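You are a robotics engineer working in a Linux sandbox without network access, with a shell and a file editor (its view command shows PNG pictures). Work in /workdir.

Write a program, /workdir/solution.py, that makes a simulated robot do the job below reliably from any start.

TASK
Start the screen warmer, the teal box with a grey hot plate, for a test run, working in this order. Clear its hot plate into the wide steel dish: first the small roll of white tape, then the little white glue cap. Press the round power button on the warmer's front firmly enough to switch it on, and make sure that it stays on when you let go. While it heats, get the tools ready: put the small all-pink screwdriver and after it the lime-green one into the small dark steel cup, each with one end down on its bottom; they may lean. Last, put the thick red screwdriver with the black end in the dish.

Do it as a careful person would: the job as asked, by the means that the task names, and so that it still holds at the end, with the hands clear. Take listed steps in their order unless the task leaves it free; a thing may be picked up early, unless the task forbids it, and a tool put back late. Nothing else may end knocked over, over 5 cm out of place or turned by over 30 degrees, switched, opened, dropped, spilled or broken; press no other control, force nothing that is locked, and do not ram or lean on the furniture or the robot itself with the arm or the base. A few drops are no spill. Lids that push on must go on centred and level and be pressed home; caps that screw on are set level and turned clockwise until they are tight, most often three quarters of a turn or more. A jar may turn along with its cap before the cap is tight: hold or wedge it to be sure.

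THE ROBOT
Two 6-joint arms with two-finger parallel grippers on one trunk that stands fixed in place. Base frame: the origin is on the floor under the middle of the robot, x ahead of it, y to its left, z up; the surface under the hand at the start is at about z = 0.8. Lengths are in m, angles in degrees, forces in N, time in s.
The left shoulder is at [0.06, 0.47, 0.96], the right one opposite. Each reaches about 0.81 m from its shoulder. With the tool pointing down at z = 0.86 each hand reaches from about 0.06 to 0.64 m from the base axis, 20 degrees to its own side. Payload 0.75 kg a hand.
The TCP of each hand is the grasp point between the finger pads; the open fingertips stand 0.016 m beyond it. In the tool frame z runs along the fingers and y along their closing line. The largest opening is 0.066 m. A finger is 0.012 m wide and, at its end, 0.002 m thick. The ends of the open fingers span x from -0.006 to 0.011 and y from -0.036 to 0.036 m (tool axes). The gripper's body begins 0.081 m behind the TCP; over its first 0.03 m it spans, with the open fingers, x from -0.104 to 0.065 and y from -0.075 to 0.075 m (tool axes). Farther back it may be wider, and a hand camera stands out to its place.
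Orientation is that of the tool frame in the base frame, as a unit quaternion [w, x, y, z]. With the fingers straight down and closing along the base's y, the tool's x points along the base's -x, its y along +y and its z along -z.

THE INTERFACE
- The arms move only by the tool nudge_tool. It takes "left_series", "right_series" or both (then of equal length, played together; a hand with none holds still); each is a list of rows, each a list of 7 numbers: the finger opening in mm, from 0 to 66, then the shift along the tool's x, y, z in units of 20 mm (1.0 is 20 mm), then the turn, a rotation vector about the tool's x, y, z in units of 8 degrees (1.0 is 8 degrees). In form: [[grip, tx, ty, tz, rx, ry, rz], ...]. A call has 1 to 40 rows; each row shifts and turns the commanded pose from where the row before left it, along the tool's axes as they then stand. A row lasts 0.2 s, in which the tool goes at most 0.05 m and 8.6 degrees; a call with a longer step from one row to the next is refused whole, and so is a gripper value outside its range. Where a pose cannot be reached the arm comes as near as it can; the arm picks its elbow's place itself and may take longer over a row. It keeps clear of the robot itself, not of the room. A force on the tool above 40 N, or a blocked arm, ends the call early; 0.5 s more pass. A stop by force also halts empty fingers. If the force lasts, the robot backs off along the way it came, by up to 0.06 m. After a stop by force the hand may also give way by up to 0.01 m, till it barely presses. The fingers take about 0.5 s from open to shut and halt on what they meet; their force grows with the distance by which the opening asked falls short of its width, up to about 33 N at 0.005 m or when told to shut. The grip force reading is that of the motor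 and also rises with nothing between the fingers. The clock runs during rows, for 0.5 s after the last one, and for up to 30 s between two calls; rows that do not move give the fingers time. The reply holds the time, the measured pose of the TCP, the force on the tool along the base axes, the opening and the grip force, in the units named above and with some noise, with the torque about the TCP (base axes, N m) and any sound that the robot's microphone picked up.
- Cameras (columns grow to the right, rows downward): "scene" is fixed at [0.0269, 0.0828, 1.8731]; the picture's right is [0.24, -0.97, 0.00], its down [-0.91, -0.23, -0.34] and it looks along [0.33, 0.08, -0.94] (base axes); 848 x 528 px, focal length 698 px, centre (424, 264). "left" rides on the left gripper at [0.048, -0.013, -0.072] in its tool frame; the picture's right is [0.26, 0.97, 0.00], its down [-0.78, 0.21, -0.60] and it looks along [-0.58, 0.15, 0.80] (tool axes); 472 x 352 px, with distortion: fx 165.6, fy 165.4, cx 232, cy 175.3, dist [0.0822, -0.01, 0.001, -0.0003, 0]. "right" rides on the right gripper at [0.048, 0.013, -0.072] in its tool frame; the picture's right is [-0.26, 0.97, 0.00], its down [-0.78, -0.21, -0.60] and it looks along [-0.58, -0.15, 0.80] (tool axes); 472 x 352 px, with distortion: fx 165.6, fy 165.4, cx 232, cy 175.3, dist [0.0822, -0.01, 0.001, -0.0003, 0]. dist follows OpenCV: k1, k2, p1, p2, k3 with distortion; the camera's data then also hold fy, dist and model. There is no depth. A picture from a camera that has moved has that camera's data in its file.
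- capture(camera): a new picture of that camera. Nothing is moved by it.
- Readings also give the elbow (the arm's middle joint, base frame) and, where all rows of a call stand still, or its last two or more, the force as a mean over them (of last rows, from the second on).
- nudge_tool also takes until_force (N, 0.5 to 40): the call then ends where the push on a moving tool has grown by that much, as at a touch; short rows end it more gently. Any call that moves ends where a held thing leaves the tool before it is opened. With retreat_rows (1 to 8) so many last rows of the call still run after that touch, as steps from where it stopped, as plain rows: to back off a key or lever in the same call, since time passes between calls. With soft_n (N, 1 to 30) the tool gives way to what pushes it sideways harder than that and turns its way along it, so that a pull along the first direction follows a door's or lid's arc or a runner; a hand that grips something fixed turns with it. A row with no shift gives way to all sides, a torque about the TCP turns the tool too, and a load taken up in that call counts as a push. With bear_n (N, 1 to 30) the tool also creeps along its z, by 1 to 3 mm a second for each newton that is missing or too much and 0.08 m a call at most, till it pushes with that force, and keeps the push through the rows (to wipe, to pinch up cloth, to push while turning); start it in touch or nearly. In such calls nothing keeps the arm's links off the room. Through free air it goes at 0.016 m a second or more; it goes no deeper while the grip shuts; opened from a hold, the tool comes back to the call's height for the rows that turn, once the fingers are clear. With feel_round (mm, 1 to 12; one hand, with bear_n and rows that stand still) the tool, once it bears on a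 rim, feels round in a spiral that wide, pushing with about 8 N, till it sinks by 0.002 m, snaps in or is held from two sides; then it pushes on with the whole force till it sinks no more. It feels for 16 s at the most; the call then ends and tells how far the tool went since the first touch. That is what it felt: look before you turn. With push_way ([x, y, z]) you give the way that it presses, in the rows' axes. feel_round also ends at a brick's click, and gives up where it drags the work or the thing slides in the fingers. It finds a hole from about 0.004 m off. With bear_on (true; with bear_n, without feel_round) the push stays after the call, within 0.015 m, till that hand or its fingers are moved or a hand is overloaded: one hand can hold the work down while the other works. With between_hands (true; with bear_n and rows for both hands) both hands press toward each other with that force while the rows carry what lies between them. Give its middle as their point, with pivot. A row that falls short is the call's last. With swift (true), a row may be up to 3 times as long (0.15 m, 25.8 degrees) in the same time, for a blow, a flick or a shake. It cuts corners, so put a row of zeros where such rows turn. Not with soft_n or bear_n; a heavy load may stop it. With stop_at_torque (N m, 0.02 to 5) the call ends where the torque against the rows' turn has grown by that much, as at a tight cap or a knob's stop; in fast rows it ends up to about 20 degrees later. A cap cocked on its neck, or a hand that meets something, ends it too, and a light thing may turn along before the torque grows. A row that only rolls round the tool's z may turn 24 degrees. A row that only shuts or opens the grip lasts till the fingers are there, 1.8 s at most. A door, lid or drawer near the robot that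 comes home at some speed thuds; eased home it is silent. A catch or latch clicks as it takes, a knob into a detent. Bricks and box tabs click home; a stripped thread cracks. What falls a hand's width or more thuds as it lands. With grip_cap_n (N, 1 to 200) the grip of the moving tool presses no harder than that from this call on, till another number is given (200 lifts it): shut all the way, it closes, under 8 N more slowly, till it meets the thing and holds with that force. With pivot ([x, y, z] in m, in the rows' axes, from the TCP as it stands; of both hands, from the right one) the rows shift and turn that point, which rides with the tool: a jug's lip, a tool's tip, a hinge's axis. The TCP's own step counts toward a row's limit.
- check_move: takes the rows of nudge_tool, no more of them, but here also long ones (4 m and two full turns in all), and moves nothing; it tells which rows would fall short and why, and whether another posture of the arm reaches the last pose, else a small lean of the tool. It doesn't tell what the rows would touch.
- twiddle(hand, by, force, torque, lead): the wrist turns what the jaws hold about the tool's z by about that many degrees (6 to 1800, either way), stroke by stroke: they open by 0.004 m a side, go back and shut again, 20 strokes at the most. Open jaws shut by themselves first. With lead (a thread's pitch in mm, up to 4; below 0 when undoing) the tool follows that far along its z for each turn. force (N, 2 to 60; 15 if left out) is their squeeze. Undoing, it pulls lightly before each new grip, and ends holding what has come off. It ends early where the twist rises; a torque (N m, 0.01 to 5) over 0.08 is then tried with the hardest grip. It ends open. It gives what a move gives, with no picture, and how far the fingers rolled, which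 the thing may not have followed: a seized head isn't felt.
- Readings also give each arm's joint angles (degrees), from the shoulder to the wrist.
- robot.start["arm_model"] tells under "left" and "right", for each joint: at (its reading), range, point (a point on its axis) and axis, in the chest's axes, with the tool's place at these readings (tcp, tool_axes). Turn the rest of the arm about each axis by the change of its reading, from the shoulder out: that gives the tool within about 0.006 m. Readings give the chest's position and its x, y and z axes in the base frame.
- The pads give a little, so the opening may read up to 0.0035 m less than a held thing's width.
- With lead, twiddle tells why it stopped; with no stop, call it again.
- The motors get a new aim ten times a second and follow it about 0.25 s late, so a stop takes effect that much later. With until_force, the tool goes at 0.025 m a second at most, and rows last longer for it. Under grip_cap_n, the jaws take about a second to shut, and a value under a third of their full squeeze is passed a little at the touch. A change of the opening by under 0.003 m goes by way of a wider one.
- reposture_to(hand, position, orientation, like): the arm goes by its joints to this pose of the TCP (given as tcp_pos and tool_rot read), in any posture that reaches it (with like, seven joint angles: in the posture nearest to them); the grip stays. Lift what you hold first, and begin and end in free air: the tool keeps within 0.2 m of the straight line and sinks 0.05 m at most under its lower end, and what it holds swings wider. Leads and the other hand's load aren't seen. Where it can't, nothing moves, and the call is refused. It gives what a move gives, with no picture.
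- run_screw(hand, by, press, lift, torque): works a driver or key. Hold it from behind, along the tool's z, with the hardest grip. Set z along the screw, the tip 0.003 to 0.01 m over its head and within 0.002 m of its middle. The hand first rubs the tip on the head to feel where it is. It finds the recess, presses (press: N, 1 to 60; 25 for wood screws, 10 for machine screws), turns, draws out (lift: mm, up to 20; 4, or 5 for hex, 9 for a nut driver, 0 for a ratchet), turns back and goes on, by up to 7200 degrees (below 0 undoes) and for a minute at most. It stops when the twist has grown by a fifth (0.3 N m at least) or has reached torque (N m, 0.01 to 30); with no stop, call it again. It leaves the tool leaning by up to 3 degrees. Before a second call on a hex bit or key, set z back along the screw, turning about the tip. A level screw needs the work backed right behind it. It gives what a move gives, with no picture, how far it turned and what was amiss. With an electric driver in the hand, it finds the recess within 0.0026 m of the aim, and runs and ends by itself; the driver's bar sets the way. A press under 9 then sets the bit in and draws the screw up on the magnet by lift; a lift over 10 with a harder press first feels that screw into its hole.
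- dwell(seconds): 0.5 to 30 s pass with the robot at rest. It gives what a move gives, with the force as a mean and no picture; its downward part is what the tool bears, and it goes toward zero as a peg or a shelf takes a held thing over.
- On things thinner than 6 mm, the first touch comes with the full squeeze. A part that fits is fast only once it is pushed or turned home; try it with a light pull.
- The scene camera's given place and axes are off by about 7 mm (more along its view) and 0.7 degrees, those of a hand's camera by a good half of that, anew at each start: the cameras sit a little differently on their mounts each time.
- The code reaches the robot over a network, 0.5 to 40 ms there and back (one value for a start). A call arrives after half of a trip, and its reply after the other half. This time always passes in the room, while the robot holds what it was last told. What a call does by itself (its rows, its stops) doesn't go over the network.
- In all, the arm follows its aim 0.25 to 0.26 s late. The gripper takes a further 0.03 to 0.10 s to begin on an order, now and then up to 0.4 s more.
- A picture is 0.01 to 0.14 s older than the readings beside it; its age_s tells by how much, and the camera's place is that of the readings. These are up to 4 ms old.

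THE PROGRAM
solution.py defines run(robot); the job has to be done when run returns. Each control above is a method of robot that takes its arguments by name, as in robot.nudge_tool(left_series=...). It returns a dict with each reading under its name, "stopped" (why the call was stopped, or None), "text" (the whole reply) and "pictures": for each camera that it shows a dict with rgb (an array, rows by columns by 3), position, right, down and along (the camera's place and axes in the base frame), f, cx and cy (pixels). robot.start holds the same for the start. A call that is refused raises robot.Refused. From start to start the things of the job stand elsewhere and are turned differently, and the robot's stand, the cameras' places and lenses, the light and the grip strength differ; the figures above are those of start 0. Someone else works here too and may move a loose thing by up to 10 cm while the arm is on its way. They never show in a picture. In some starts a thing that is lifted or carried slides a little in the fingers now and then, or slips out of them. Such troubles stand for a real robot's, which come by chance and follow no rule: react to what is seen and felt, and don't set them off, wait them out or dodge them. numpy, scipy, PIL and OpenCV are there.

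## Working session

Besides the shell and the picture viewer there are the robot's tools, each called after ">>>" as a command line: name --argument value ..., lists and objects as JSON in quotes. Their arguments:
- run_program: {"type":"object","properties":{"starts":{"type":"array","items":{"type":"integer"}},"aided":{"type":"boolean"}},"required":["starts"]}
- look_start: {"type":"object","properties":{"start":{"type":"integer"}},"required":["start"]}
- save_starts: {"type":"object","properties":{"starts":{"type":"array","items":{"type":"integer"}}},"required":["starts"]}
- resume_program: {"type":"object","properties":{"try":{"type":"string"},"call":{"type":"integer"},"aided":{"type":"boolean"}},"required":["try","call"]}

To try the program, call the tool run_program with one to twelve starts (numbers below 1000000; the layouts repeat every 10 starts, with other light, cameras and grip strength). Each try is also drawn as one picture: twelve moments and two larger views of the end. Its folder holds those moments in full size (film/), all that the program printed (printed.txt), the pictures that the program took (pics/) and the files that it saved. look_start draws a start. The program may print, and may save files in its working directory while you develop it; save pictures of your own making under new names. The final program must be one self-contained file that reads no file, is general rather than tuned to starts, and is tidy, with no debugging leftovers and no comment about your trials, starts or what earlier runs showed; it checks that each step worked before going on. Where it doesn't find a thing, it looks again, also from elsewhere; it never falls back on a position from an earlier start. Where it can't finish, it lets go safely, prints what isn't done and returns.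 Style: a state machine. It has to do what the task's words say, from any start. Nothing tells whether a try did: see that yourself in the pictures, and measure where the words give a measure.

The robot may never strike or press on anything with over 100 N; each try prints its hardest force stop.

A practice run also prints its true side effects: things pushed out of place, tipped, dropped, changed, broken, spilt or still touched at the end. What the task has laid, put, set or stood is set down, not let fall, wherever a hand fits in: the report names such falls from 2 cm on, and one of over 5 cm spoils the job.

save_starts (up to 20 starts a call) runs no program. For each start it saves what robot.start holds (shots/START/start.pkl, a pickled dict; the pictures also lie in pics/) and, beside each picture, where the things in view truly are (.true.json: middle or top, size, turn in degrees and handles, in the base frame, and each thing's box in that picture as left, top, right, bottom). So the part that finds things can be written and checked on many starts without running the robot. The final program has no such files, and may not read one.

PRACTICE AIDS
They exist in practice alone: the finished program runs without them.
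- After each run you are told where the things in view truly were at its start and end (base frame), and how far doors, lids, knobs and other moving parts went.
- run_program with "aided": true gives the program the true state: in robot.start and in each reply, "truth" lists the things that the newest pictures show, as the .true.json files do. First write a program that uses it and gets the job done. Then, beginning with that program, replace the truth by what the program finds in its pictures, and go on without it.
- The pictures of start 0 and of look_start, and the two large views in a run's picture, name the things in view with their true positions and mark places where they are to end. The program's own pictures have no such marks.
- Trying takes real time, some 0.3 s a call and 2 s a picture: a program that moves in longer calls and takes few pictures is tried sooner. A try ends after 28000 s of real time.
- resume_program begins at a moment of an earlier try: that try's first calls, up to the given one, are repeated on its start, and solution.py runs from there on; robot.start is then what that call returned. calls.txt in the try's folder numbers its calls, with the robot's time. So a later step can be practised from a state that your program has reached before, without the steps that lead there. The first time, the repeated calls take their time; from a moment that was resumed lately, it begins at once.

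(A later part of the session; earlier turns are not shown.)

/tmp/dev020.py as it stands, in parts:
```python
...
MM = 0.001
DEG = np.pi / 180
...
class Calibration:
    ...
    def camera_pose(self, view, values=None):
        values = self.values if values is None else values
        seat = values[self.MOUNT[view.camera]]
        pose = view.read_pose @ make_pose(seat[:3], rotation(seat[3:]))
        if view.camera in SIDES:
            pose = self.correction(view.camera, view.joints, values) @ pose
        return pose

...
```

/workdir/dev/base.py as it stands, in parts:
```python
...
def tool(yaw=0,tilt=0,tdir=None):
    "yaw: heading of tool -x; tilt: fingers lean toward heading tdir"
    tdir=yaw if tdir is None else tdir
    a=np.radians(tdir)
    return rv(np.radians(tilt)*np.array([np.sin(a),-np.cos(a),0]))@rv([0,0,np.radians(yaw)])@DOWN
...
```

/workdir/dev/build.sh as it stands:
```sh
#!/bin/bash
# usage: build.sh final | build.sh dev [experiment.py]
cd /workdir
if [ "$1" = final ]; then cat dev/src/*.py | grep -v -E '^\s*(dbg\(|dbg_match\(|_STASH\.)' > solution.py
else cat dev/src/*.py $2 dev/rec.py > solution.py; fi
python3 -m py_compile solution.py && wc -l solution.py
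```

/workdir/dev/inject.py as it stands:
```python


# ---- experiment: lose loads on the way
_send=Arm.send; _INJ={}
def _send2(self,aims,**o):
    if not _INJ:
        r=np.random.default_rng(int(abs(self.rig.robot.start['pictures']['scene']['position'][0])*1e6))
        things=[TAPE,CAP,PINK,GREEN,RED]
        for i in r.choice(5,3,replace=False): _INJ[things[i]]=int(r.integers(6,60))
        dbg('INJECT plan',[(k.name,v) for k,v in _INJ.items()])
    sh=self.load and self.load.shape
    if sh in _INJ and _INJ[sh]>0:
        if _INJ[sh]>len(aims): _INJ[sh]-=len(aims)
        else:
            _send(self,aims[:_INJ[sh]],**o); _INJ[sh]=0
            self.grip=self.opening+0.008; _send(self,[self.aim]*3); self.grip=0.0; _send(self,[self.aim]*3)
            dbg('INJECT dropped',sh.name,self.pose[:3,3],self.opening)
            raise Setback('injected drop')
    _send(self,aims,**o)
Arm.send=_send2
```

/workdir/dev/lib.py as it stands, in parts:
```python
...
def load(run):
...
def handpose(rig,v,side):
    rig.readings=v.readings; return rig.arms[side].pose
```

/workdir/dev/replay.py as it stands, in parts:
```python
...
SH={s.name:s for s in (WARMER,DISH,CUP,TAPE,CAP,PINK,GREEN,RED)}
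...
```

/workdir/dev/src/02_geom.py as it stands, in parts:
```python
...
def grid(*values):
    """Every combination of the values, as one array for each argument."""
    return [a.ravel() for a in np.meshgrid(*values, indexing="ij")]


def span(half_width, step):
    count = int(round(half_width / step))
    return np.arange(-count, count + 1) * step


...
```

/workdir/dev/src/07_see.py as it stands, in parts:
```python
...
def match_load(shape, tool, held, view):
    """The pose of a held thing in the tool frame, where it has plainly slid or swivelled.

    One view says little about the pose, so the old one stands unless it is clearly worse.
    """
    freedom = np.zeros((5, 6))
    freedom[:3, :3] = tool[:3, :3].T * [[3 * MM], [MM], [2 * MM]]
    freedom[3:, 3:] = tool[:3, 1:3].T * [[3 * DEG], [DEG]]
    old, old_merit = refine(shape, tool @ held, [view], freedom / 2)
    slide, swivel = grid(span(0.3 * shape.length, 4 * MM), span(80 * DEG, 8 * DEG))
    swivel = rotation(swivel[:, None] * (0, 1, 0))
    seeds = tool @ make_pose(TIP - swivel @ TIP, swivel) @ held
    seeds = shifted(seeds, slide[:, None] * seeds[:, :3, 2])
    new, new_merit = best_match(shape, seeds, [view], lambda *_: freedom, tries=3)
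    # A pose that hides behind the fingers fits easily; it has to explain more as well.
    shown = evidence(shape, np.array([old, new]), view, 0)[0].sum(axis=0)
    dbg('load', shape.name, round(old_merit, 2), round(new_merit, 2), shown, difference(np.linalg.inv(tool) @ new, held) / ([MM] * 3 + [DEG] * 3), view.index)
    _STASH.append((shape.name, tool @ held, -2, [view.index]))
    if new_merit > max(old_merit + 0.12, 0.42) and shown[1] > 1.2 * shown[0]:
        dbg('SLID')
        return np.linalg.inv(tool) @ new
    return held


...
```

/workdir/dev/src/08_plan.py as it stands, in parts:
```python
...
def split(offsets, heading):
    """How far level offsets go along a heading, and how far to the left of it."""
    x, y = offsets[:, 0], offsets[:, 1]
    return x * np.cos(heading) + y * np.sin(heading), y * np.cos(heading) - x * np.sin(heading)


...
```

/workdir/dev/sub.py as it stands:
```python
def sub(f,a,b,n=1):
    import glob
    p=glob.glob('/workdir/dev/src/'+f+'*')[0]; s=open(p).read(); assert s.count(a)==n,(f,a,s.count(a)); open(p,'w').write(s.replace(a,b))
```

```bash
cd /workdir && cat > dev/t23.py <<'E'
exec(open('/workdir/dev/replay.py').read())
TN={'tape roll':'tape roll','pink screwdriver':'pink screwdriver','lime-green screwdriver':'green screwdriver','red screwdriver':'red screwdriver'}
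for run in sys.argv[1:]:
  for f in sorted(glob.glob(f'/workdir/runs/{run}*/log.pkl')):
    name_=f.split('/')[-2]
    d,vs,rig=load(name_+'/'); last=None
    for name,pose,q,idx in d['stash']:
        if q==-2:
            v=vs[idx[0]]; rig.calibration.values=v.cal.copy(); tool=handpose(rig,v,v.camera)
            T=[t for t in v.readings.get('truth',[]) if t['name']==TN[name]] or [t for t in d['calls'][v.call-1][2].get('truth',[]) if t['name']==TN[name]]
            if not T: continue
            x=(np.array(T[0]['centre'])-tool[:3,3])@tool[:3,:3]*1e3
            if last and last[0]==name and idx[0]-last[2]<6:
                e=x-last[1]
                if np.linalg.norm(e)>3.5: print(name_,name[:4],idx,e.round(),'down in tool',(-tool[2,:3]).round(2),flush=True)
            last=(name,x,idx[0])
E
(python3 dev/t23.py 014 015 018 016 > /tmp/a.txt & python3 dev/t23.py 019 020 021 022 023 > /tmp/b.txt; wait); cat /tmp/a.txt /tmp/b.txt
```

```text
014_start21 pink [64] [-2.  1.  5.] down in tool [0.71 0.01 0.71]
014_start21 red  [92] [-4. -0. -1.] down in tool [-0.57  0.    0.82]
014_start26 tape [30] [-7. -6. 14.] down in tool [0.68 0.01 0.73]
014_start26 pink [60] [ 0.  4. -3.] down in tool [-0.82  0.01  0.57]
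014_start26 lime [80] [ 7. -0.  0.] down in tool [0.52 0.06 0.85]
014_start28 tape [30] [ 3. -4. -2.] down in tool [0.69 0.   0.72]
014_start28 pink [69] [-2. -3. -0.] down in tool [-0.81  0.09  0.57]
014_start28 lime [83] [ 2.  4. -0.] down in tool [ 0.5  -0.04  0.87]
014_start28 red  [97] [-3. -3. -2.] down in tool [ 0.25 -0.78  0.57]
014_start30 tape [37] [ 2. -4. -0.] down in tool [0.68 0.   0.73]
014_start30 pink [67] [ 1.  4. -1.] down in tool [-0.81  0.02  0.58]
014_start47 pink [60] [ 4. -1.  2.] down in tool [-0.81 -0.    0.58]
014_start47 lime [74] [-4. -1. -1.] down in tool [ 0.64 -0.01  0.77]
014_start55 pink [60] [-3.  2.  3.] down in tool [ 0.81 -0.04  0.58]
015_start26 tape [30] [-2. -6.  4.] down in tool [ 0.68 -0.    0.73]
015_start26 pink [72] [-1.  4. -2.] down in tool [-0.8   0.03  0.6 ]
015_start26 lime [86] [6. 1. 1.] down in tool [0.51 0.11 0.85]
015_start26 red  [100] [-4.  1.  1.] down in tool [ 0.21 -0.82  0.54]
015_start30 tape [37] [ 2. -3. -1.] down in tool [0.68 0.01 0.73]
015_start30 pink [67] [-2. -3.  0.] down in tool [ 0.79 -0.02  0.61]
015_start62 tape [30] [ 1.  7. -0.] down in tool [0.68 0.   0.73]
015_start62 pink [60] [ 3.  3. -0.] down in tool [0.8  0.05 0.6 ]
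015_start62 lime [74] [ 1. -6.  2.] down in tool [-0.84 -0.12  0.52]
015_start62 red  [88] [ 0.  5. -3.] down in tool [0.36 0.7  0.61]
015_start62 red  [101] [ 1.  4. -3.] down in tool [-0.27  0.81  0.52]
015_start73 tape [40] [ 3. 10. -4.] down in tool [ 0.7  -0.    0.72]
015_start73 pink [70] [ 5.  3. -1.] down in tool [ 0.8  -0.13  0.59]
015_start73 lime [84] [ 6.  8. -2.] down in tool [0.51 0.04 0.86]
015_start73 red  [98] [ 5.  7. -5.] down in tool [-0.29  0.8   0.53]
015_start84 tape [30] [ 2.  6. -1.] down in tool [ 0.69 -0.    0.73]
015_start99 tape [30] [ -4. -11.   5.] down in tool [0.66 0.   0.75]
015_start99 pink [60] [-4. -2.  5.] down in tool [ 0.77 -0.13  0.62]
015_start99 lime [74] [-5. -7.  1.] down in tool [0.51 0.01 0.86]
015_start99 red  [88] [2. 9. 6.] down in tool [ 0.16 -0.78  0.61]
018_start201 lime [81] [0. 3. 1.] down in tool [0.66 0.06 0.75]
018_start210 tape [30] [-1. -6.  1.] down in tool [0.67 0.   0.74]
018_start210 pink [60] [ 2.  4. -1.] down in tool [-0.8   0.03  0.6 ]
018_start210 lime [74] [ 4.  0. -0.] down in tool [ 0.76 -0.05  0.64]
018_start212 tape [30] [ 5.  1. -4.] down in tool [0.67 0.01 0.74]
018_start212 lime [74] [ 2.  5. -0.] down in tool [0.57 0.   0.82]
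018_start214 tape [37] [ 5. -1. -3.] down in tool [ 0.67 -0.    0.74]
016_start102 tape [37] [ 5.  1. -6.] down in tool [0.68 0.01 0.73]
016_start102 lime [182] [ 2. -1.  6.] down in tool [-0.85 -0.1   0.52]
016_start102 red  [196] [-4.  0. -2.] down in tool [0.25 0.7  0.67]
016_start103 lime [89] [-3.  5. -4.] down in tool [0.88 0.11 0.46]
016_start103 red  [109] [-6. -4. -3.] down in tool [ 0.33 -0.74  0.59]
016_start104 tape [30] [ 3. -3. -2.] down in tool [ 0.68 -0.    0.73]
016_start105 pink [78] [ 0. -2.  4.] down in tool [-0.8   0.02  0.6 ]
019_start216 tape [30] [ -0. -10.   4.] down in tool [0.67 0.01 0.74]
019_start216 pink [60] [ 2.  5. -1.] down in tool [-0.8   0.03  0.6 ]
019_start216 lime [74] [ 3. -4.  3.] down in tool [0.66 0.02 0.75]
019_start216 red  [88] [ 4.  2. -1.] down in tool [0.32 0.74 0.59]
019_start217 tape [30] [-1.  5. -1.] down in tool [0.67 0.   0.74]
019_start217 lime [74] [-3.  0. -2.] down in tool [ 0.67 -0.    0.74]
019_start217 lime [95] [-3. -4.  0.] down in tool [0.68 0.16 0.72]
019_start218 tape [37] [ 7. -2. -3.] down in tool [0.67 0.   0.74]
019_start218 pink [67] [2. 4. 3.] down in tool [ 0.78 -0.13  0.61]
019_start218 lime [81] [2. 6. 2.] down in tool [0.54 0.01 0.84]
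019_start218 red  [113] [ 0. -3. -2.] down in tool [ 0.27 -0.74  0.61]
019_start219 tape [37] [-7. -5.  9.] down in tool [0.66 0.   0.75]
019_start219 pink [71] [4. 2. 6.] down in tool [-0.79  0.09  0.6 ]
019_start219 lime [85] [-4. -8. -0.] down in tool [ 0.82 -0.03  0.56]
019_start219 red  [99] [-6.  3.  5.] down in tool [-0.25 -0.75  0.61]
019_start223 tape [30] [10.  0. -9.] down in tool [ 0.68 -0.    0.73]
019_start223 pink [60] [ 4.  3. -1.] down in tool [ 0.8  -0.08  0.59]
019_start223 lime [74] [ 4. 10. -0.] down in tool [ 0.81 -0.04  0.58]
019_start223 red  [88] [-5.  3. -5.] down in tool [0.26 0.75 0.61]
019_start231 tape [30] [ 3. -1. -3.] down in tool [ 0.68 -0.01  0.73]
019_start231 lime [74] [0. 4. 2.] down in tool [0.82 0.09 0.57]
019_start231 red  [88] [-1. -4. -2.] down in tool [ 0.24 -0.75  0.62]
020_start217 tape [30] [-1.  4. -1.] down in tool [0.67 0.   0.74]
020_start217 pink [60] [ 3. -0.  3.] down in tool [-0.77  0.1   0.63]
020_start218 tape [37] [ 6. -2.  0.] down in tool [ 0.68 -0.    0.73]
020_start218 pink [67] [-1. -4. -0.] down in tool [-0.81 -0.04  0.58]
020_start218 red  [95] [ 4. -0. -1.] down in tool [-0.39 -0.7   0.59]
020_start240 tape [30] [-3. -4.  1.] down in tool [ 0.67 -0.01  0.74]
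020_start242 tape [30] [ 5. -1. -4.] down in tool [0.67 0.01 0.74]
020_start242 pink [60] [1. 3. 3.] down in tool [ 0.77 -0.14  0.62]
020_start242 red  [88] [-1. -4. -2.] down in tool [ 0.25 -0.74  0.62]
020_start244 tape [30] [ 4. -2. -2.] down in tool [ 0.68 -0.    0.73]
020_start249 tape [30] [-7. -0.  8.] down in tool [ 0.66 -0.    0.75]
020_start249 pink [60] [-2. -2.  4.] down in tool [0.76 0.04 0.65]
020_start249 red  [88] [-3.  3.  4.] down in tool [-0.36 -0.67  0.65]
021_start250 tape [38] [-3. -5.  1.] down in tool [0.67 0.   0.75]
021_start250 pink [76] [ 2.  3. -1.] down in tool [-0.77 -0.13  0.63]
021_start251 tape [40] [ 2.  1. -4.] down in tool [0.66 0.   0.75]
021_start251 pink [104] [-0. -4.  0.] down in tool [ 0.78 -0.01  0.62]
021_start251 lime [118] [-2.  4. -0.] down in tool [0.5  0.14 0.86]
021_start253 tape [40] [ 8. -3. -9.] down in tool [0.67 0.   0.74]
021_start253 pink [70] [-4. -2.  2.] down in tool [-0.8   0.06  0.6 ]
021_start253 pink [94] [-3. -1.  2.] down in tool [-0.79  0.02  0.61]
021_start253 lime [116] [4. 0. 0.] down in tool [ 0.57 -0.01  0.82]
021_start253 red  [135] [-3. -7. -6.] down in tool [ 0.25 -0.76  0.6 ]
021_start256 tape [47] [ 4. -2. -1.] down in tool [ 0.67 -0.    0.74]
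021_start256 pink [89] [-3. -4. -2.] down in tool [ 0.81 -0.01  0.59]
021_start256 pink [113] [-5. -1.  2.] down in tool [ 0.77 -0.01  0.64]
021_start256 red  [141] [-3. -2.  1.] down in tool [-0.28 -0.73  0.62]
021_start258 tape [32] [ 7.  1. -4.] down in tool [ 0.67 -0.    0.74]
021_start258 pink [66] [-3. -4.  0.] down in tool [-0.82 -0.05  0.57]
021_start258 lime [80] [-3. -2. -1.] down in tool [-0.79  0.13  0.6 ]
021_start258 red  [126] [ 4. -0. -1.] down in tool [-0.42 -0.7   0.58]
022_start250 tape [38] [-2. -4.  3.] down in tool [ 0.66 -0.01  0.75]
022_start250 lime [118] [-3. -0. -2.] down in tool [-0.83  0.01  0.55]
022_start262 tape [37] [ 5.  0. -5.] down in tool [0.67 0.   0.74]
022_start262 pink [81] [-3. -3. -0.] down in tool [-0.78 -0.08  0.63]
022_start264 tape [30] [7. 0. 1.] down in tool [ 0.67 -0.    0.74]
022_start267 lime [95] [-4. -0.  0.] down in tool [0.63 0.03 0.78]
023_start270 tape [40] [-3. -3.  2.] down in tool [0.67 0.   0.74]
023_start270 pink [79] [-3. -3. -0.] down in tool [0.77 0.09 0.63]
023_start271 tape [30] [ 3.  0. -3.] down in tool [0.67 0.   0.74]
023_start273 tape [37] [-3.  5.  0.] down in tool [0.67 0.01 0.74]
023_start273 pink [90] [-2. -3. -1.] down in tool [-0.81 -0.04  0.59]
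023_start273 red  [132] [-4. -0.  1.] down in tool [0.72 0.08 0.69]
023_start276 pink [73] [ 4.  3. -1.] down in tool [-0.77  0.11  0.63]
023_start276 red  [108] [1. 1. 3.] down in tool [-0.73 -0.1   0.67]
```

```bash
cd /workdir && grep -n "def span" -A5 dev/src/02_geom.py && cat dev/sub.py && python3 - <<'E'
exec(open('/workdir/dev/sub.py').read())
sub('07','''    slide, swivel = grid(span(0.3 * shape.length, 4 * MM), span(80 * DEG, 8 * DEG))
''','''    most_slide, most_swivel = (0.3 * shape.length, 80 * DEG) if shape.slender else (12 * MM, 0)
    slide, swivel = grid(span(most_slide, 4 * MM), span(most_swivel, 8 * DEG))
''')
E
cat > dev/t21.py <<'E'
exec(open('/workdir/dev/replay.py').read())
import sys
LOG=[]
def dbg(*a): LOG.append(a)
for run in sys.argv[1:]:
  for f in sorted(glob.glob(f'/workdir/runs/{run}*/log.pkl')):
    name_=f.split('/')[-2]
    d,vs,rig=load(name_+'/')
    for name,pose,q,idx in d['stash']:
        if q==-2 and name=='tape roll':
            v=vs[idx[0]]; rig.calibration.values=v.cal.copy(); v.pose=rig.calibration.camera_pose(v); tool=handpose(rig,v,v.camera)
            LOG.clear(); match_load(SH[name],tool,np.linalg.inv(tool)@pose,v); a=LOG[0]
            if len(LOG)>1 or a[3]>a[2]+0.05 or a[2]<0.35: print(name_,idx,a[2:4],a[4].round(2),a[5].round(),len(LOG)>1,flush=True)
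E
(python3 dev/t21.py 024 020 014 015 > /tmp/a.txt &  python3 dev/t21.py 018 019 021 022 > /tmp/b.txt; wait); cat /tmp/a.txt /tmp/b.txt
```

```text
88:def span(half_width, step):
89-    count = int(round(half_width / step))
90-    return np.arange(-count, count + 1) * step
91-
92-
93-def in_batches(function, items, size):
def sub(f,a,b,n=1):
    import glob
    p=glob.glob('/workdir/dev/src/'+f+'*')[0]; s=open(p).read(); assert s.count(a)==n,(f,a,s.count(a)); open(p,'w').write(s.replace(a,b))
024_start280 [27] (np.float64(0.45), np.float64(0.53)) [0.67 0.8 ] [ 1.  2. -2.  0. -0. -0.] False
024_start285 [30] (np.float64(0.15), np.float64(0.64)) [0.22 1.  ] [ 5.  1.  9. -0. -2.  0.] True
024_start285 [31] (np.float64(0.26), np.float64(0.44)) [0.2  0.39] [-8.  2. -5. -0. -2. -1.] True
014_start26 [27] (np.float64(0.31), np.float64(0.36)) [0.45 0.53] [ 2.  1. -2. -0.  1. -0.] False
014_start26 [30] (np.float64(0.32), np.float64(0.42)) [0.48 0.71] [-2. -1.  7. -0. -2. -0.] False
021_start253 [40] (np.float64(0.45), np.float64(0.53)) [0.62 0.79] [ 1.  2. -0.  0. -0. -0.] False
021_start255 [32] (np.float64(0.27), np.float64(0.28)) [0.38 0.38] [ 1. -0. -1. -0.  2.  0.] False
```

```bash
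cd /workdir; bash dev/build.sh dev dev/inject.py
```

```text
2473 solution.py
```

>>> run_program --starts '[270,271,275,293,294]' --aided true

```text
start 270: the program ran to its end; ended at 895 s after 397 calls; force stops 1, the hardest at 40 N; side effects: none; picture: runs/025_start270/film.png
truly, at the start (base frame, m): tape roll middle [0.425, 0.58, 0.891], turned -90.0 degrees; steel parts dish middle [0.595, -0.019, 0.821], turned -90.0 degrees; glue cap middle [0.355, 0.58, 0.895], turned -90.0 degrees; screen warmer key middle [0.313, 0.57, 0.837], slid to -0.0 (shut 0.0, open 0.002); pink screwdriver middle [0.498, -0.232, 0.806], turned 83.0 degrees; steel rinse cup middle [0.31, 0.096, 0.826], turned -158.0 degrees; green screwdriver middle [0.383, 0.239, 0.807], turned -144.0 degrees; red screwdriver middle [0.499, 0.163, 0.808], turned -104.0 degrees; screen film middle [0.344, -0.078, 0.811], turned -172.0 degrees; opened phone middle [0.344, -0.075, 0.807], turned 8.0 degrees; green swivel cap middle [0.336, 0.204, 0.81], turned to 0.0 degrees (shut 0.0, open 360.0); speaker mesh middle [0.323, -0.188, 0.803], turned -142.0 degrees; silicone repair mat middle [0.378, -0.163, 0.802], turned -90.0 degrees; phone back cover middle [0.48, -0.077, 0.808], turned 94.0 degrees; red swivel cap middle [0.43, 0.18, 0.809], turned to -0.0 degrees (shut 0.0, open 360.0); sim tray middle [0.471, -0.164, 0.803], turned -100.0 degrees
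truly, at the end (base frame, m): tape roll middle [0.588, 0.001, 0.821], turned -52.0 degrees; steel parts dish middle [0.594, -0.018, 0.821], turned -90.0 degrees; glue cap middle [0.562, -0.02, 0.825], turned -63.0 degrees; screen warmer key middle [0.314, 0.57, 0.837], slid to -0.0 (shut 0.0, open 0.002); pink screwdriver middle [0.319, 0.106, 0.842], turned 58.0 degrees; steel rinse cup middle [0.309, 0.096, 0.826], turned -157.0 degrees; green screwdriver middle [0.3, 0.084, 0.846], turned -72.0 degrees; red screwdriver middle [0.622, -0.02, 0.835], turned 77.0 degrees; bottle cap middle [0.36, -0.494, 0.98], turned -152.0 degrees; screen warmer middle [0.39, 0.65, 0.842], turned -90.0 degrees; alcohol bottle middle [0.36, -0.494, 0.893], turned -152.0 degrees; main board middle [0.35, -0.83, 0.801], turned -78.0 degrees; screen warmer cord middle [0.366, 0.912, 0.81]; pliers middle [0.349, -0.958, 0.808], turned -10.0 degrees; red lead middle [0.476, -0.598, 0.805]; black wrapper middle [0.437, -0.499, 0.8], its own corners [[0.398, -0.48, 0.8], [0.409, -0.534, 0.8], [0.476, -0.518, 0.8], [0.465, -0.465, 0.801]], 100% lying open
truly, parts that move: screen warmer key slides from 0 (shut) to 2 (open) mm: -0 at the start, -0 to 1.5 on the way, -0 at the end; green swivel cap turns from 0 (shut) to 360 (open) degrees: 0 at the start, -3.7 to 0 on the way, -3.7 at the end; red swivel cap turns from 0 (shut) to 360 (open) degrees: -0 at the start, -7.8 to 4 on the way, -7.8 at the end; gold swivel cap turns from 0 (shut) to 360 (open) degrees: 0.1 at the start, 0.1 to 0.1 on the way, 0.1 at the end; broad tweezer leg turns from 0 (shut) to 4 (open) degrees: -0 at the start, -0 to -0 on the way, -0 at the end; fine tweezer leg turns from 0 (shut) to 6 (open) degrees: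 -0 at the start, -0 to -0 on the way, -0 at the end; pink swivel cap turns from 0 (shut) to 360 (open) degrees: -0 at the start, -1.7 to -0 on the way, -1.3 at the end; battery starter key slides from 0 (shut) to 2 (open) mm: -0 at the start, -0 to -0 on the way, -0 at the end
Setback while trying to put the tape roll in the dish: injected drop
Setback while trying to put the glue cap in the dish: injected drop
Setback while trying to put the glue cap in the dish: the left arm stopped in row 1 (left hand): the force on the tool passed its limit at 40 N (the readings are from after the stop); the commanded pose is now the measured one
Setback while trying to put the lime-green screwdriver in the cup: injected drop
The job is done.

start 271: the program ran to its end; ended at 836 s after 375 calls; force stops 0; side effects: none; picture: runs/025_start271/film.png
truly, at the start (base frame, m): tape roll middle [0.425, 0.58, 0.891], turned -90.0 degrees; steel parts dish middle [0.595, -0.019, 0.821], turned -90.0 degrees; glue cap middle [0.355, 0.58, 0.895], turned -90.0 degrees; screen warmer key middle [0.313, 0.57, 0.837], slid to -0.0 (shut 0.0, open 0.002); pink screwdriver middle [0.498, -0.232, 0.806], turned 83.0 degrees; steel rinse cup middle [0.426, 0.064, 0.826], turned 59.0 degrees; green screwdriver middle [0.383, 0.239, 0.807], turned -144.0 degrees; red screwdriver middle [0.499, 0.163, 0.808], turned -104.0 degrees; screen film middle [0.344, -0.078, 0.811], turned -172.0 degrees; opened phone middle [0.344, -0.075, 0.807], turned 8.0 degrees; gold screwdriver middle [0.431, 0.33, 0.806], turned 11.0 degrees; green swivel cap middle [0.336, 0.204, 0.81], turned to 0.0 degrees (shut 0.0, open 360.0); speaker mesh middle [0.323, -0.188, 0.803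], turned -142.0 degrees; silicone repair mat middle [0.378, -0.163, 0.802], turned -90.0 degrees; phone back cover middle [0.48, -0.077, 0.808], turned 94.0 degrees; red swivel cap middle [0.43, 0.18, 0.809], turned to -0.0 degrees (shut 0.0, open 360.0)
truly, at the end (base frame, m): tape roll middle [0.589, 0.002, 0.821], turned 95.0 degrees; steel parts dish middle [0.593, -0.018, 0.821], turned -92.0 degrees; glue cap middle [0.569, -0.026, 0.825], turned 161.0 degrees; screen warmer key middle [0.313, 0.57, 0.837], slid to -0.0 (shut 0.0, open 0.002); pink screwdriver middle [0.436, 0.074, 0.843], turned 70.0 degrees; steel rinse cup middle [0.426, 0.064, 0.826], turned 59.0 degrees; green screwdriver middle [0.418, 0.053, 0.845], turned -112.0 degrees; red screwdriver middle [0.599, -0.044, 0.835], turned 166.0 degrees; bottle cap middle [0.36, -0.494, 0.98], turned -152.0 degrees; screen warmer middle [0.39, 0.65, 0.842], turned -90.0 degrees; alcohol bottle middle [0.36, -0.494, 0.893], turned -152.0 degrees; main board middle [0.35, -0.83, 0.801], turned -78.0 degrees; screen warmer cord middle [0.366, 0.912, 0.81]; pliers middle [0.349, -0.958, 0.808], turned -10.0 degrees; red lead middle [0.476, -0.598, 0.805]; black wrapper middle [0.437, -0.499, 0.8], its own corners [[0.398, -0.48, 0.8], [0.409, -0.534, 0.8], [0.476, -0.518, 0.8], [0.465, -0.465, 0.801]], 100% lying open
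truly, parts that move: screen warmer key slides from 0 (shut) to 2 (open) mm: -0 at the start, -0 to 1.5 on the way, -0 at the end; green swivel cap turns from 0 (shut) to 360 (open) degrees: 0 at the start, -0.3 to 2.1 on the way, -0.2 at the end; red swivel cap turns from 0 (shut) to 360 (open) degrees: -0 at the start, -3.3 to 3.8 on the way, -2.8 at the end; gold swivel cap turns from 0 (shut) to 360 (open) degrees: 0.1 at the start, 0.1 to 0.1 on the way, 0.1 at the end; broad tweezer leg turns from 0 (shut) to 4 (open) degrees: -0 at the start, -0 to -0 on the way, -0 at the end; fine tweezer leg turns from 0 (shut) to 6 (open) degrees: -0 at the start, -0 to -0 on the way, -0 at the end; pink swivel cap turns from 0 (shut) to 360 (open) degrees: -0 at the start, -4.2 to -0 on the way, -2 at the end; battery starter key slides from 0 (shut) to 2 (open) mm: -0 at the start, -0 to -0 on the way, -0 at the end
Setback while trying to put the glue cap in the dish: injected drop
Setback while trying to put the lime-green screwdriver in the cup: injected drop
Setback while trying to put the red screwdriver in the dish: injected drop
The job is done.

start 275: the program ran to its end; ended at 926 s after 412 calls; force stops 0; side effects: none; picture: runs/025_start275/film.png
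truly, at the start (base frame, m): tape roll middle [0.425, 0.58, 0.891], turned -90.0 degrees; steel parts dish middle [0.595, -0.019, 0.821], turned -90.0 degrees; glue cap middle [0.355, 0.58, 0.895], turned -90.0 degrees; screen warmer key middle [0.313, 0.57, 0.837], slid to -0.0 (shut 0.0, open 0.002); pink screwdriver middle [0.498, -0.232, 0.806], turned 83.0 degrees; steel rinse cup middle [0.336, 0.101, 0.826], turned -19.0 degrees; green screwdriver middle [0.383, 0.239, 0.807], turned -144.0 degrees; red screwdriver middle [0.499, 0.164, 0.808], turned -104.0 degrees; bottle cap middle [0.36, -0.494, 0.98], turned -152.0 degrees; alcohol bottle middle [0.36, -0.494, 0.893], turned -152.0 degrees; microfibre cloth middle [0.438, -0.424, 0.805], its own corners [[0.376, -0.418, 0.803], [0.391, -0.463, 0.804], [0.496, -0.44, 0.806], [0.473, -0.374, 0.803]], 44% lying open; black wrapper middle [0.437, -0.499, 0.8], its own corners [[0.399, -0.48, 0.8], [0.409, -0.534, 0.8], [0.476, -0.518, 0.8], [0.465, -0.465, 0.801]], 100% lying open; camera module middle [0.475, -0.449, 0.806], turned -115.0 degrees; broad tweezer leg middle [0.362, -0.365, 0.81], turned to -0.0 degrees (shut 0.0, open 4.0); old battery middle [0.49, -0.432, 0.802], turned -124.0 degrees; broad tweezers middle [0.36, -0.367, 0.806], turned -125.0 degrees
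truly, at the end (base frame, m): tape roll middle [0.574, -0.011, 0.821], turned 106.0 degrees; steel parts dish middle [0.595, -0.019, 0.821], turned -90.0 degrees; glue cap middle [0.608, 0.021, 0.819], turned -162.0 degrees; screen warmer key middle [0.313, 0.57, 0.837], slid to -0.0 (shut 0.0, open 0.002); pink screwdriver middle [0.346, 0.109, 0.843], turned 53.0 degrees; steel rinse cup middle [0.335, 0.1, 0.826], turned -19.0 degrees; green screwdriver middle [0.326, 0.089, 0.845], turned -138.0 degrees; red screwdriver middle [0.618, -0.013, 0.835], turned -47.0 degrees; screen warmer middle [0.39, 0.65, 0.842], turned -90.0 degrees; main board middle [0.35, -0.83, 0.801], turned -78.0 degrees; screen warmer cord middle [0.366, 0.913, 0.81]; red lead middle [0.476, -0.598, 0.805]; pliers middle [0.35, -0.958, 0.808], turned -10.0 degrees
truly, parts that move: screen warmer key slides from 0 (shut) to 2 (open) mm: -0 at the start, -0 to 1.5 on the way, -0 at the end; broad tweezer leg turns from 0 (shut) to 4 (open) degrees: -0 at the start, -0 to -0 on the way, -0 at the end; fine tweezer leg turns from 0 (shut) to 6 (open) degrees: -0 at the start, -0 to -0 on the way, -0 at the end; pink swivel cap turns from 0 (shut) to 360 (open) degrees: -0 at the start, -0 to 1.3 on the way, 1.1 at the end; gold swivel cap turns from 0 (shut) to 360 (open) degrees: 0.1 at the start, 0.1 to 0.1 on the way, 0.1 at the end; battery starter key slides from 0 (shut) to 2 (open) mm: -0 at the start, -0 to -0 on the way, -0 at the end; cover glass slides from 0 (shut) to 6 (open) mm: 0 at the start, 0 to 0 on the way, 0 at the end; uv glue lamp key slides from 0 (shut) to 2 (open) mm: -0 at the start, -0 to -0 on the way, -0 at the end
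Setback while trying to put the glue cap in the dish: injected drop
Setback while trying to switch the warmer on: the warmer did not stay on
Setback while trying to put the pink screwdriver in the cup: injected drop
Setback while trying to put the red screwdriver in the dish: injected drop
The job is done.

start 293: the program ran to its end; ended at 967 s after 423 calls; force stops 0; side effects: none; picture: runs/025_start293/film.png
truly, at the start (base frame, m): tape roll middle [0.425, 0.58, 0.891], turned -90.0 degrees; steel parts dish middle [0.595, -0.019, 0.821], turned -90.0 degrees; glue cap middle [0.355, 0.58, 0.895], turned -90.0 degrees; screen warmer key middle [0.313, 0.57, 0.837], slid to -0.0 (shut 0.0, open 0.002); pink screwdriver middle [0.498, -0.232, 0.806], turned 83.0 degrees; steel rinse cup middle [0.374, 0.125, 0.826], turned 124.0 degrees; green screwdriver middle [0.383, 0.239, 0.807], turned -144.0 degrees; red screwdriver middle [0.499, 0.164, 0.808], turned -104.0 degrees; bottle cap middle [0.36, -0.494, 0.98], turned -152.0 degrees; alcohol bottle middle [0.36, -0.494, 0.893], turned -152.0 degrees; microfibre cloth middle [0.438, -0.424, 0.805], its own corners [[0.376, -0.418, 0.803], [0.391, -0.463, 0.804], [0.496, -0.44, 0.806], [0.473, -0.374, 0.803]], 44% lying open; black wrapper middle [0.437, -0.499, 0.8], its own corners [[0.399, -0.48, 0.8], [0.409, -0.534, 0.8], [0.476, -0.518, 0.8], [0.465, -0.465, 0.801]], 100% lying open; camera module middle [0.475, -0.449, 0.806], turned -115.0 degrees; broad tweezer leg middle [0.362, -0.365, 0.81], turned to -0.0 degrees (shut 0.0, open 4.0); old battery middle [0.49, -0.432, 0.802], turned -124.0 degrees; broad tweezers middle [0.36, -0.367, 0.806], turned -125.0 degrees
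truly, at the end (base frame, m): tape roll middle [0.559, -0.022, 0.83], turned 107.0 degrees; steel parts dish middle [0.595, -0.023, 0.821], turned -93.0 degrees; glue cap middle [0.592, 0.009, 0.819], turned -138.0 degrees; screen warmer key middle [0.314, 0.57, 0.837], slid to -0.0 (shut 0.0, open 0.002); pink screwdriver middle [0.384, 0.135, 0.843], turned 58.0 degrees; steel rinse cup middle [0.374, 0.125, 0.826], turned 124.0 degrees; green screwdriver middle [0.363, 0.115, 0.846], turned -121.0 degrees; red screwdriver middle [0.616, -0.017, 0.835], turned 80.0 degrees; screen warmer middle [0.391, 0.65, 0.842], turned -90.0 degrees; main board middle [0.35, -0.83, 0.801], turned -78.0 degrees; screen warmer cord middle [0.366, 0.913, 0.81]; red lead middle [0.476, -0.598, 0.805]; pliers middle [0.35, -0.958, 0.808], turned -10.0 degrees
truly, parts that move: screen warmer key slides from 0 (shut) to 2 (open) mm: -0 at the start, -0 to 1.5 on the way, -0 at the end; broad tweezer leg turns from 0 (shut) to 4 (open) degrees: -0 at the start, -0 to -0 on the way, -0 at the end; gold swivel cap turns from 0 (shut) to 360 (open) degrees: 0.1 at the start, 0.1 to 0.1 on the way, 0.1 at the end; fine tweezer leg turns from 0 (shut) to 6 (open) degrees: -0 at the start, -0 to -0 on the way, -0 at the end; pink swivel cap turns from 0 (shut) to 360 (open) degrees: -0 at the start, -3.2 to -0 on the way, -2.4 at the end; battery starter key slides from 0 (shut) to 2 (open) mm: -0 at the start, -0 to -0 on the way, -0 at the end; cover glass slides from 0 (shut) to 6 (open) mm: 0 at the start, 0 to 0 on the way, 0 at the end; uv glue lamp key slides from 0 (shut) to 2 (open) mm: -0 at the start, -0 to -0 on the way, -0 at the end
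Setback while trying to put the tape roll in the dish: injected drop
Setback while trying to put the glue cap in the dish: injected drop
Setback while trying to put the pink screwdriver in the cup: injected drop
The job is done.

start 294: the program ran to its end; ended at 1798 s after 729 calls; force stops 0; side effects: rinse cup tipped; rinse cup was pushed out of place; pink driver was dropped, not set down; picture: runs/025_start294/film.png
truly, at the start (base frame, m): tape roll middle [0.425, 0.58, 0.891], turned -90.0 degrees; steel parts dish middle [0.595, -0.019, 0.821], turned -90.0 degrees; glue cap middle [0.355, 0.58, 0.895], turned -90.0 degrees; screen warmer key middle [0.313, 0.57, 0.837], slid to -0.0 (shut 0.0, open 0.002); pink screwdriver middle [0.498, -0.232, 0.806], turned 83.0 degrees; steel rinse cup middle [0.439, 0.067, 0.826], turned 26.0 degrees; green screwdriver middle [0.383, 0.239, 0.807], turned -144.0 degrees; red screwdriver middle [0.499, 0.164, 0.808], turned -104.0 degrees; bottle cap middle [0.36, -0.494, 0.98], turned -152.0 degrees; alcohol bottle middle [0.36, -0.494, 0.893], turned -152.0 degrees; microfibre cloth middle [0.438, -0.424, 0.805], its own corners [[0.376, -0.418, 0.803], [0.391, -0.463, 0.804], [0.496, -0.44, 0.806], [0.473, -0.374, 0.803]], 44% lying open; black wrapper middle [0.437, -0.499, 0.8], its own corners [[0.399, -0.48, 0.8], [0.409, -0.534, 0.8], [0.476, -0.518, 0.8], [0.465, -0.465, 0.801]], 100% lying open; camera module middle [0.475, -0.449, 0.806], turned -115.0 degrees; broad tweezer leg middle [0.362, -0.365, 0.81], turned to -0.0 degrees (shut 0.0, open 4.0); old battery middle [0.49, -0.432, 0.802], turned -124.0 degrees; broad tweezers middle [0.36, -0.367, 0.806], turned -125.0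 degrees
truly, at the end (base frame, m): tape roll middle [0.565, -0.024, 0.821], turned 119.0 degrees; steel parts dish middle [0.592, -0.021, 0.821], turned -96.0 degrees; glue cap middle [0.588, 0.004, 0.825], turned -22.0 degrees; screen warmer key middle [0.313, 0.57, 0.837], slid to -0.0 (shut 0.0, open 0.002); pink screwdriver middle [0.45, 0.009, 0.807], turned 92.0 degrees; steel rinse cup middle [0.436, 0.053, 0.829], turned 115.0 degrees; green screwdriver middle [0.383, 0.239, 0.807], turned -144.0 degrees; red screwdriver middle [0.499, 0.164, 0.808], turned -104.0 degrees; screen warmer middle [0.39, 0.65, 0.842], turned -90.0 degrees; alcohol bottle middle [0.36, -0.494, 0.893], turned -152.0 degrees; main board middle [0.35, -0.83, 0.801], turned -78.0 degrees; screen warmer cord middle [0.366, 0.913, 0.81]; red lead middle [0.476, -0.598, 0.805]; pliers middle [0.35, -0.958, 0.808], turned -10.0 degrees; black wrapper middle [0.437, -0.499, 0.8], its own corners [[0.399, -0.48, 0.8], [0.409, -0.534, 0.8], [0.476, -0.518, 0.8], [0.465, -0.465, 0.801]], 100% lying open
truly, parts that move: screen warmer key slides from 0 (shut) to 2 (open) mm: -0 at the start, -0 to 1.5 on the way, -0 at the end; broad tweezer leg turns from 0 (shut) to 4 (open) degrees: -0 at the start, -0 to -0 on the way, -0 at the end; green swivel cap turns from 0 (shut) to 360 (open) degrees: 0 at the start, 0 to 0 on the way, 0 at the end; gold swivel cap turns from 0 (shut) to 360 (open) degrees: 0.1 at the start, 0.1 to 0.1 on the way, 0.1 at the end; red swivel cap turns from 0 (shut) to 360 (open) degrees: -0 at the start, -0 to -0 on the way, -0 at the end; fine tweezer leg turns from 0 (shut) to 6 (open) degrees: -0 at the start, -0 to -0 on the way, -0 at the end; pink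 swivel cap turns from 0 (shut) to 360 (open) degrees: -0 at the start, -1.6 to 69.1 on the way, 69.1 at the end; battery starter key slides from 0 (shut) to 2 (open) mm: -0 at the start, -0 to -0 on the way, -0 at the end
Setback while trying to put the tape roll in the dish: injected drop
Setback while trying to put the pink screwdriver in the cup: injected drop
Setback while trying to put the pink screwdriver in the cup: the steel cup is no longer where it was
Setback while trying to put the pink screwdriver in the cup: the steel cup is no longer where it was
Setback while trying to put the pink screwdriver in the cup: the pink screwdriver is no longer where it was
Setback while trying to put the pink screwdriver in the cup: the pink screwdriver is no longer where it was
Setback while trying to put the pink screwdriver in the cup: the pink screwdriver is no longer where it was
Setback while trying to put the pink screwdriver in the cup: the steel cup is no longer where it was
Setback while trying to put the pink screwdriver in the cup: the steel cup is not to be seen
Setback while trying to put the pink screwdriver in the cup: the steel cup is not to be seen
Setback while trying to put the pink screwdriver in the cup: the steel cup is not to be seen
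Not done: put the pink screwdriver in the cup; put the lime-green screwdriver in the cup; put the red screwdriver in the dish.
```

```bash
cd /workdir; grep -n -E "INJECT|SETBACK|=====|lift|route|plans|grasp" runs/025_start294/dbg.txt | sed -n '/pink/,$p' | head -60 | cut -c1-170; python3 dev/troubles.py 025_start294 | tr ' ' '\n' | tr '\n' ' ' | grep -o -E "[0-9]+:[a-z]+ (moved|lost)( \[[^]]*\])?"; cat dev/truth.py
```

```text
3:[0 0s] INJECT plan [('tape roll', 49), ('lime-green screwdriver', 19), ('pink screwdriver', 39)]
5:[1 4s] route [0.] False
7:[3 9s] route [0.] False
9:[5 12s] route [0.] False
11:[7 15s] route [0.] False
13:[9 19s] route [0.] False
15:[11 25s] route [0.] False
17:[13 28s] route [0.] False
19:[15 35s] route [0.] False
21:[17 38s] route [0.] False
23:[19 42s] route [0.] False
25:[20 48s] route [0.] False
27:[22 52s] route [0.] False
29:[24 55s] route [0.] False
31:[26 58s] route [0.] False
33:[28 64s] route [0.] False
35:[30 67s] route [0.] False
37:[32 74s] route [0.] False
39:[34 78s] route [0.] False
64:[36 81s] route [0.] False
67:[38 117s] route [0.] False
70:[40 120s] route [0.] False
73:[42 122s] route [0.] False
77:[44 125s] ===== NEXT tape roll
83:[45 125s] ===== FIND tape roll
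85:[45 125s] route [0.] False
88:[47 138s] route [0.] False
92:[50 142s] ===== PICK tape roll
93:[50 142s] plans [2.84 7.14]
94:[50 142s] grasp [ 2.5197 42.3753 87.6153] place [ -7.4526  19.0609 -50.3306   0.       0.    ]
95:[50 142s] route [0.] False
104:[61 164s] lift [ 0.  0. 35.]
105:[62 166s] ===== CARRY tape roll
108:[63 166s] route [1381.  693.    0.] True
111:[66 171s] ===== PUT tape roll
113:[66 171s] route [440.   0.] True
114:[69 181s] INJECT dropped tape roll [0.5681 0.0132 0.9094] 0.0
115:[69 181s] SETBACK injected drop
116:[69 181s] ===== RECOVER tape roll
117:[73 187s] lift [ 0.  0. 35.]
118:[74 189s] ===== NEXT tape roll
123:[75 189s] ===== FIND tape roll
125:[75 189s] route [0.] False
128:[79 198s] route [8490. 2229.    0.] False
131:[83 209s] ===== PICK tape roll
132:[83 209s] plans [5.28 9.71 4.13 6.27]
133:[83 209s] grasp [ 2.5165 36.3653 43.9152] place [ -6.7388 -26.8277  58.1942   0.       0.    ]
134:[83 209s] route [0.] False
136:[85 230s] route [0.] False
147:[98 251s] lift [ 0.  0. 35.]
148:[99 254s] ===== CARRY tape roll
151:[100 254s] route [1990.  589.    0.] True
154:[103 260s] ===== PUT tape roll
156:[103 260s] route [1495.    1.] True
163:[115 282s] ===== CHECK tape roll
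165:[115 282s] route [1025.    0.] False
168:[119 291s] route [1330.    0.] False
175:[123 302s] route [693.   0.] False
178:[126 314s] route [0.] False
183:[128 317s] ===== NEXT tape roll
68:tape lost
213:pink lost
exec(open('/workdir/dev/lib.py').read())
d=pickle.load(open(glob.glob(f'/workdir/runs/{sys.argv[1]}*/log.pkl')[0],'rb')); pat=sys.argv[2].split(','); a,b=map(int,sys.argv[3:5]); last={}
for i,(n,k,r) in enumerate(d['calls']):
    if a<=i+1<=b:
        for t in r.get('truth',[]):
            if any(p in t['name'] for p in pat):
                s=(t['centre'],t.get('tilt'),t.get('yaw'),t.get('foot_top_z'),t.get('now'))
                if last.get(t['name'])!=s: print(i+1,t['name'][:12],*s)
                last[t['name']]=s
```

View /workdir/runs/025_start294/film.png

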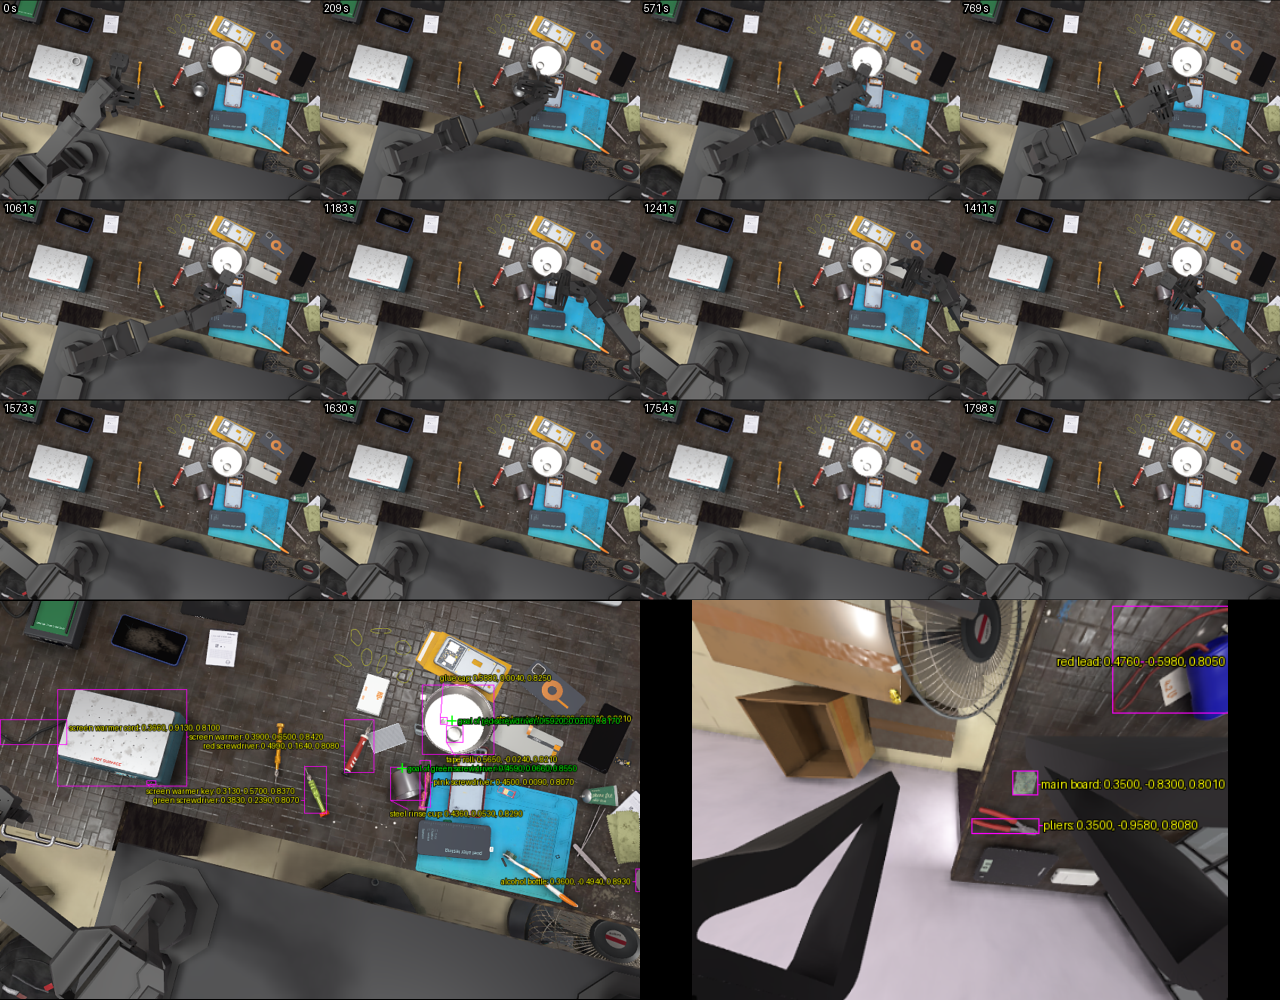

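```bash
cd /workdir && grep -n -E "INJECT|SETBACK|=====|lift|plans|grasp|gripped" runs/025_start294/dbg.txt | sed -n '/FIND pink/,$p' | head -40 | cut -c1-170; python3 dev/truth.py 025_start294 "rinse cup" 200 520 | head -20
```

```text
274:[190 465s] ===== FIND pink screwdriver
286:[196 481s] ===== PICK pink screwdriver
287:[196 481s] plans [0.49 0.48]
288:[196 481s] grasp [24.9131 88.5094 -0.0006] place [ -9.1382 -16.3644  59.9516  38.0607  12.1767]
296:[206 507s] gripped 0.0107 0.012400000000000001 22.6
297:[206 507s] lift [ 0.  0. 35.]
298:[207 509s] ===== CARRY pink screwdriver
304:[211 515s] ===== PUT pink screwdriver
308:[214 521s] INJECT dropped pink screwdriver [0.4356 0.0211 0.9583] 0.0
309:[214 521s] SETBACK injected drop
310:[214 521s] ===== RECOVER pink screwdriver
311:[218 527s] lift [ 0.  0. 35.]
312:[219 529s] ===== NEXT pink screwdriver
319:[220 529s] ===== FIND pink screwdriver
328:[227 540s] ===== PICK pink screwdriver
329:[227 540s] plans [2.65 2.24 4.27 4.47]
330:[227 540s] grasp [14.8041 82.5576  1.5411] place [  10.2222   15.4942 -117.4066   34.0461    3.4646]
343:[241 586s] gripped 0.0148 0.012400000000000001 22.5
344:[241 586s] lift [ -0. -35.  35.]
345:[242 588s] ===== CARRY pink screwdriver
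352:[246 591s] SETBACK the steel cup is no longer where it was
353:[246 591s] ===== RECOVER pink screwdriver
354:[247 593s] lift [ 0.  0. 35.]
355:[248 595s] ===== PUT_BACK pink screwdriver
359:[255 609s] ===== NEXT pink screwdriver
363:[256 609s] ===== FIND pink screwdriver
379:[268 632s] ===== PICK pink screwdriver
380:[268 632s] plans [2.64 2.2  4.22 4.31]
381:[268 632s] grasp [15.2362 82.4368  2.0726] place [  12.0954   14.0621 -116.1789   33.7333    6.7486]
391:[280 666s] gripped 0.015 0.012400000000000001 20.8
392:[280 666s] lift [-17.5    -30.3109  35.    ]
393:[281 668s] ===== CARRY pink screwdriver
400:[285 671s] SETBACK the steel cup is no longer where it was
401:[285 671s] ===== RECOVER pink screwdriver
402:[286 673s] lift [ 0.  0. 35.]
403:[287 675s] ===== PUT_BACK pink screwdriver
408:[295 690s] ===== NEXT pink screwdriver
412:[296 690s] ===== FIND pink screwdriver
428:[308 712s] ===== PICK pink screwdriver
429:[308 712s] plans [2.64 2.13 3.94 4.32]
200 steel rinse  [0.439, 0.067, 0.826] 0 26.0 [0.8, 0.852] None
239 steel rinse  [0.438, 0.068, 0.826] 0 26.0 [0.8, 0.852] None
241 steel rinse  [0.441, 0.064, 0.827] 2 20.0 [0.799, 0.855] None
242 steel rinse  [0.424, 0.049, 0.857] 4 20.0 [0.828, 0.886] None
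244 steel rinse  [0.453, 0.155, 0.907] 8 24.0 [0.875, 0.939] None
247 steel rinse  [0.453, 0.155, 0.906] 7 24.0 [0.875, 0.938] None
248 steel rinse  [0.453, 0.156, 0.945] 7 25.0 [0.913, 0.976] None
249 steel rinse  [0.442, 0.064, 0.867] 3 20.0 [0.838, 0.895] None
250 steel rinse  [0.44, 0.064, 0.828] 4 21.0 [0.799, 0.857] None
251 steel rinse  [0.44, 0.065, 0.829] 4 21.0 [0.8, 0.858] None
252 steel rinse  [0.439, 0.064, 0.826] 0 21.0 [0.8, 0.852] None
277 steel rinse  [0.44, 0.062, 0.826] 0 22.0 [0.8, 0.852] None
279 steel rinse  [0.44, 0.062, 0.826] 0 21.0 [0.8, 0.852] None
280 steel rinse  [0.441, 0.06, 0.827] 1 19.0 [0.8, 0.853] None
281 steel rinse  [0.415, 0.043, 0.855] 4 20.0 [0.826, 0.885] None
283 steel rinse  [0.451, 0.151, 0.913] 8 24.0 [0.881, 0.946] None
286 steel rinse  [0.451, 0.152, 0.913] 8 25.0 [0.881, 0.946] None
287 steel rinse  [0.452, 0.153, 0.947] 8 25.0 [0.915, 0.979] None
288 steel rinse  [0.441, 0.062, 0.866] 5 20.0 [0.837, 0.896] None
289 steel rinse  [0.442, 0.06, 0.828] 4 20.0 [0.799, 0.857] None
```

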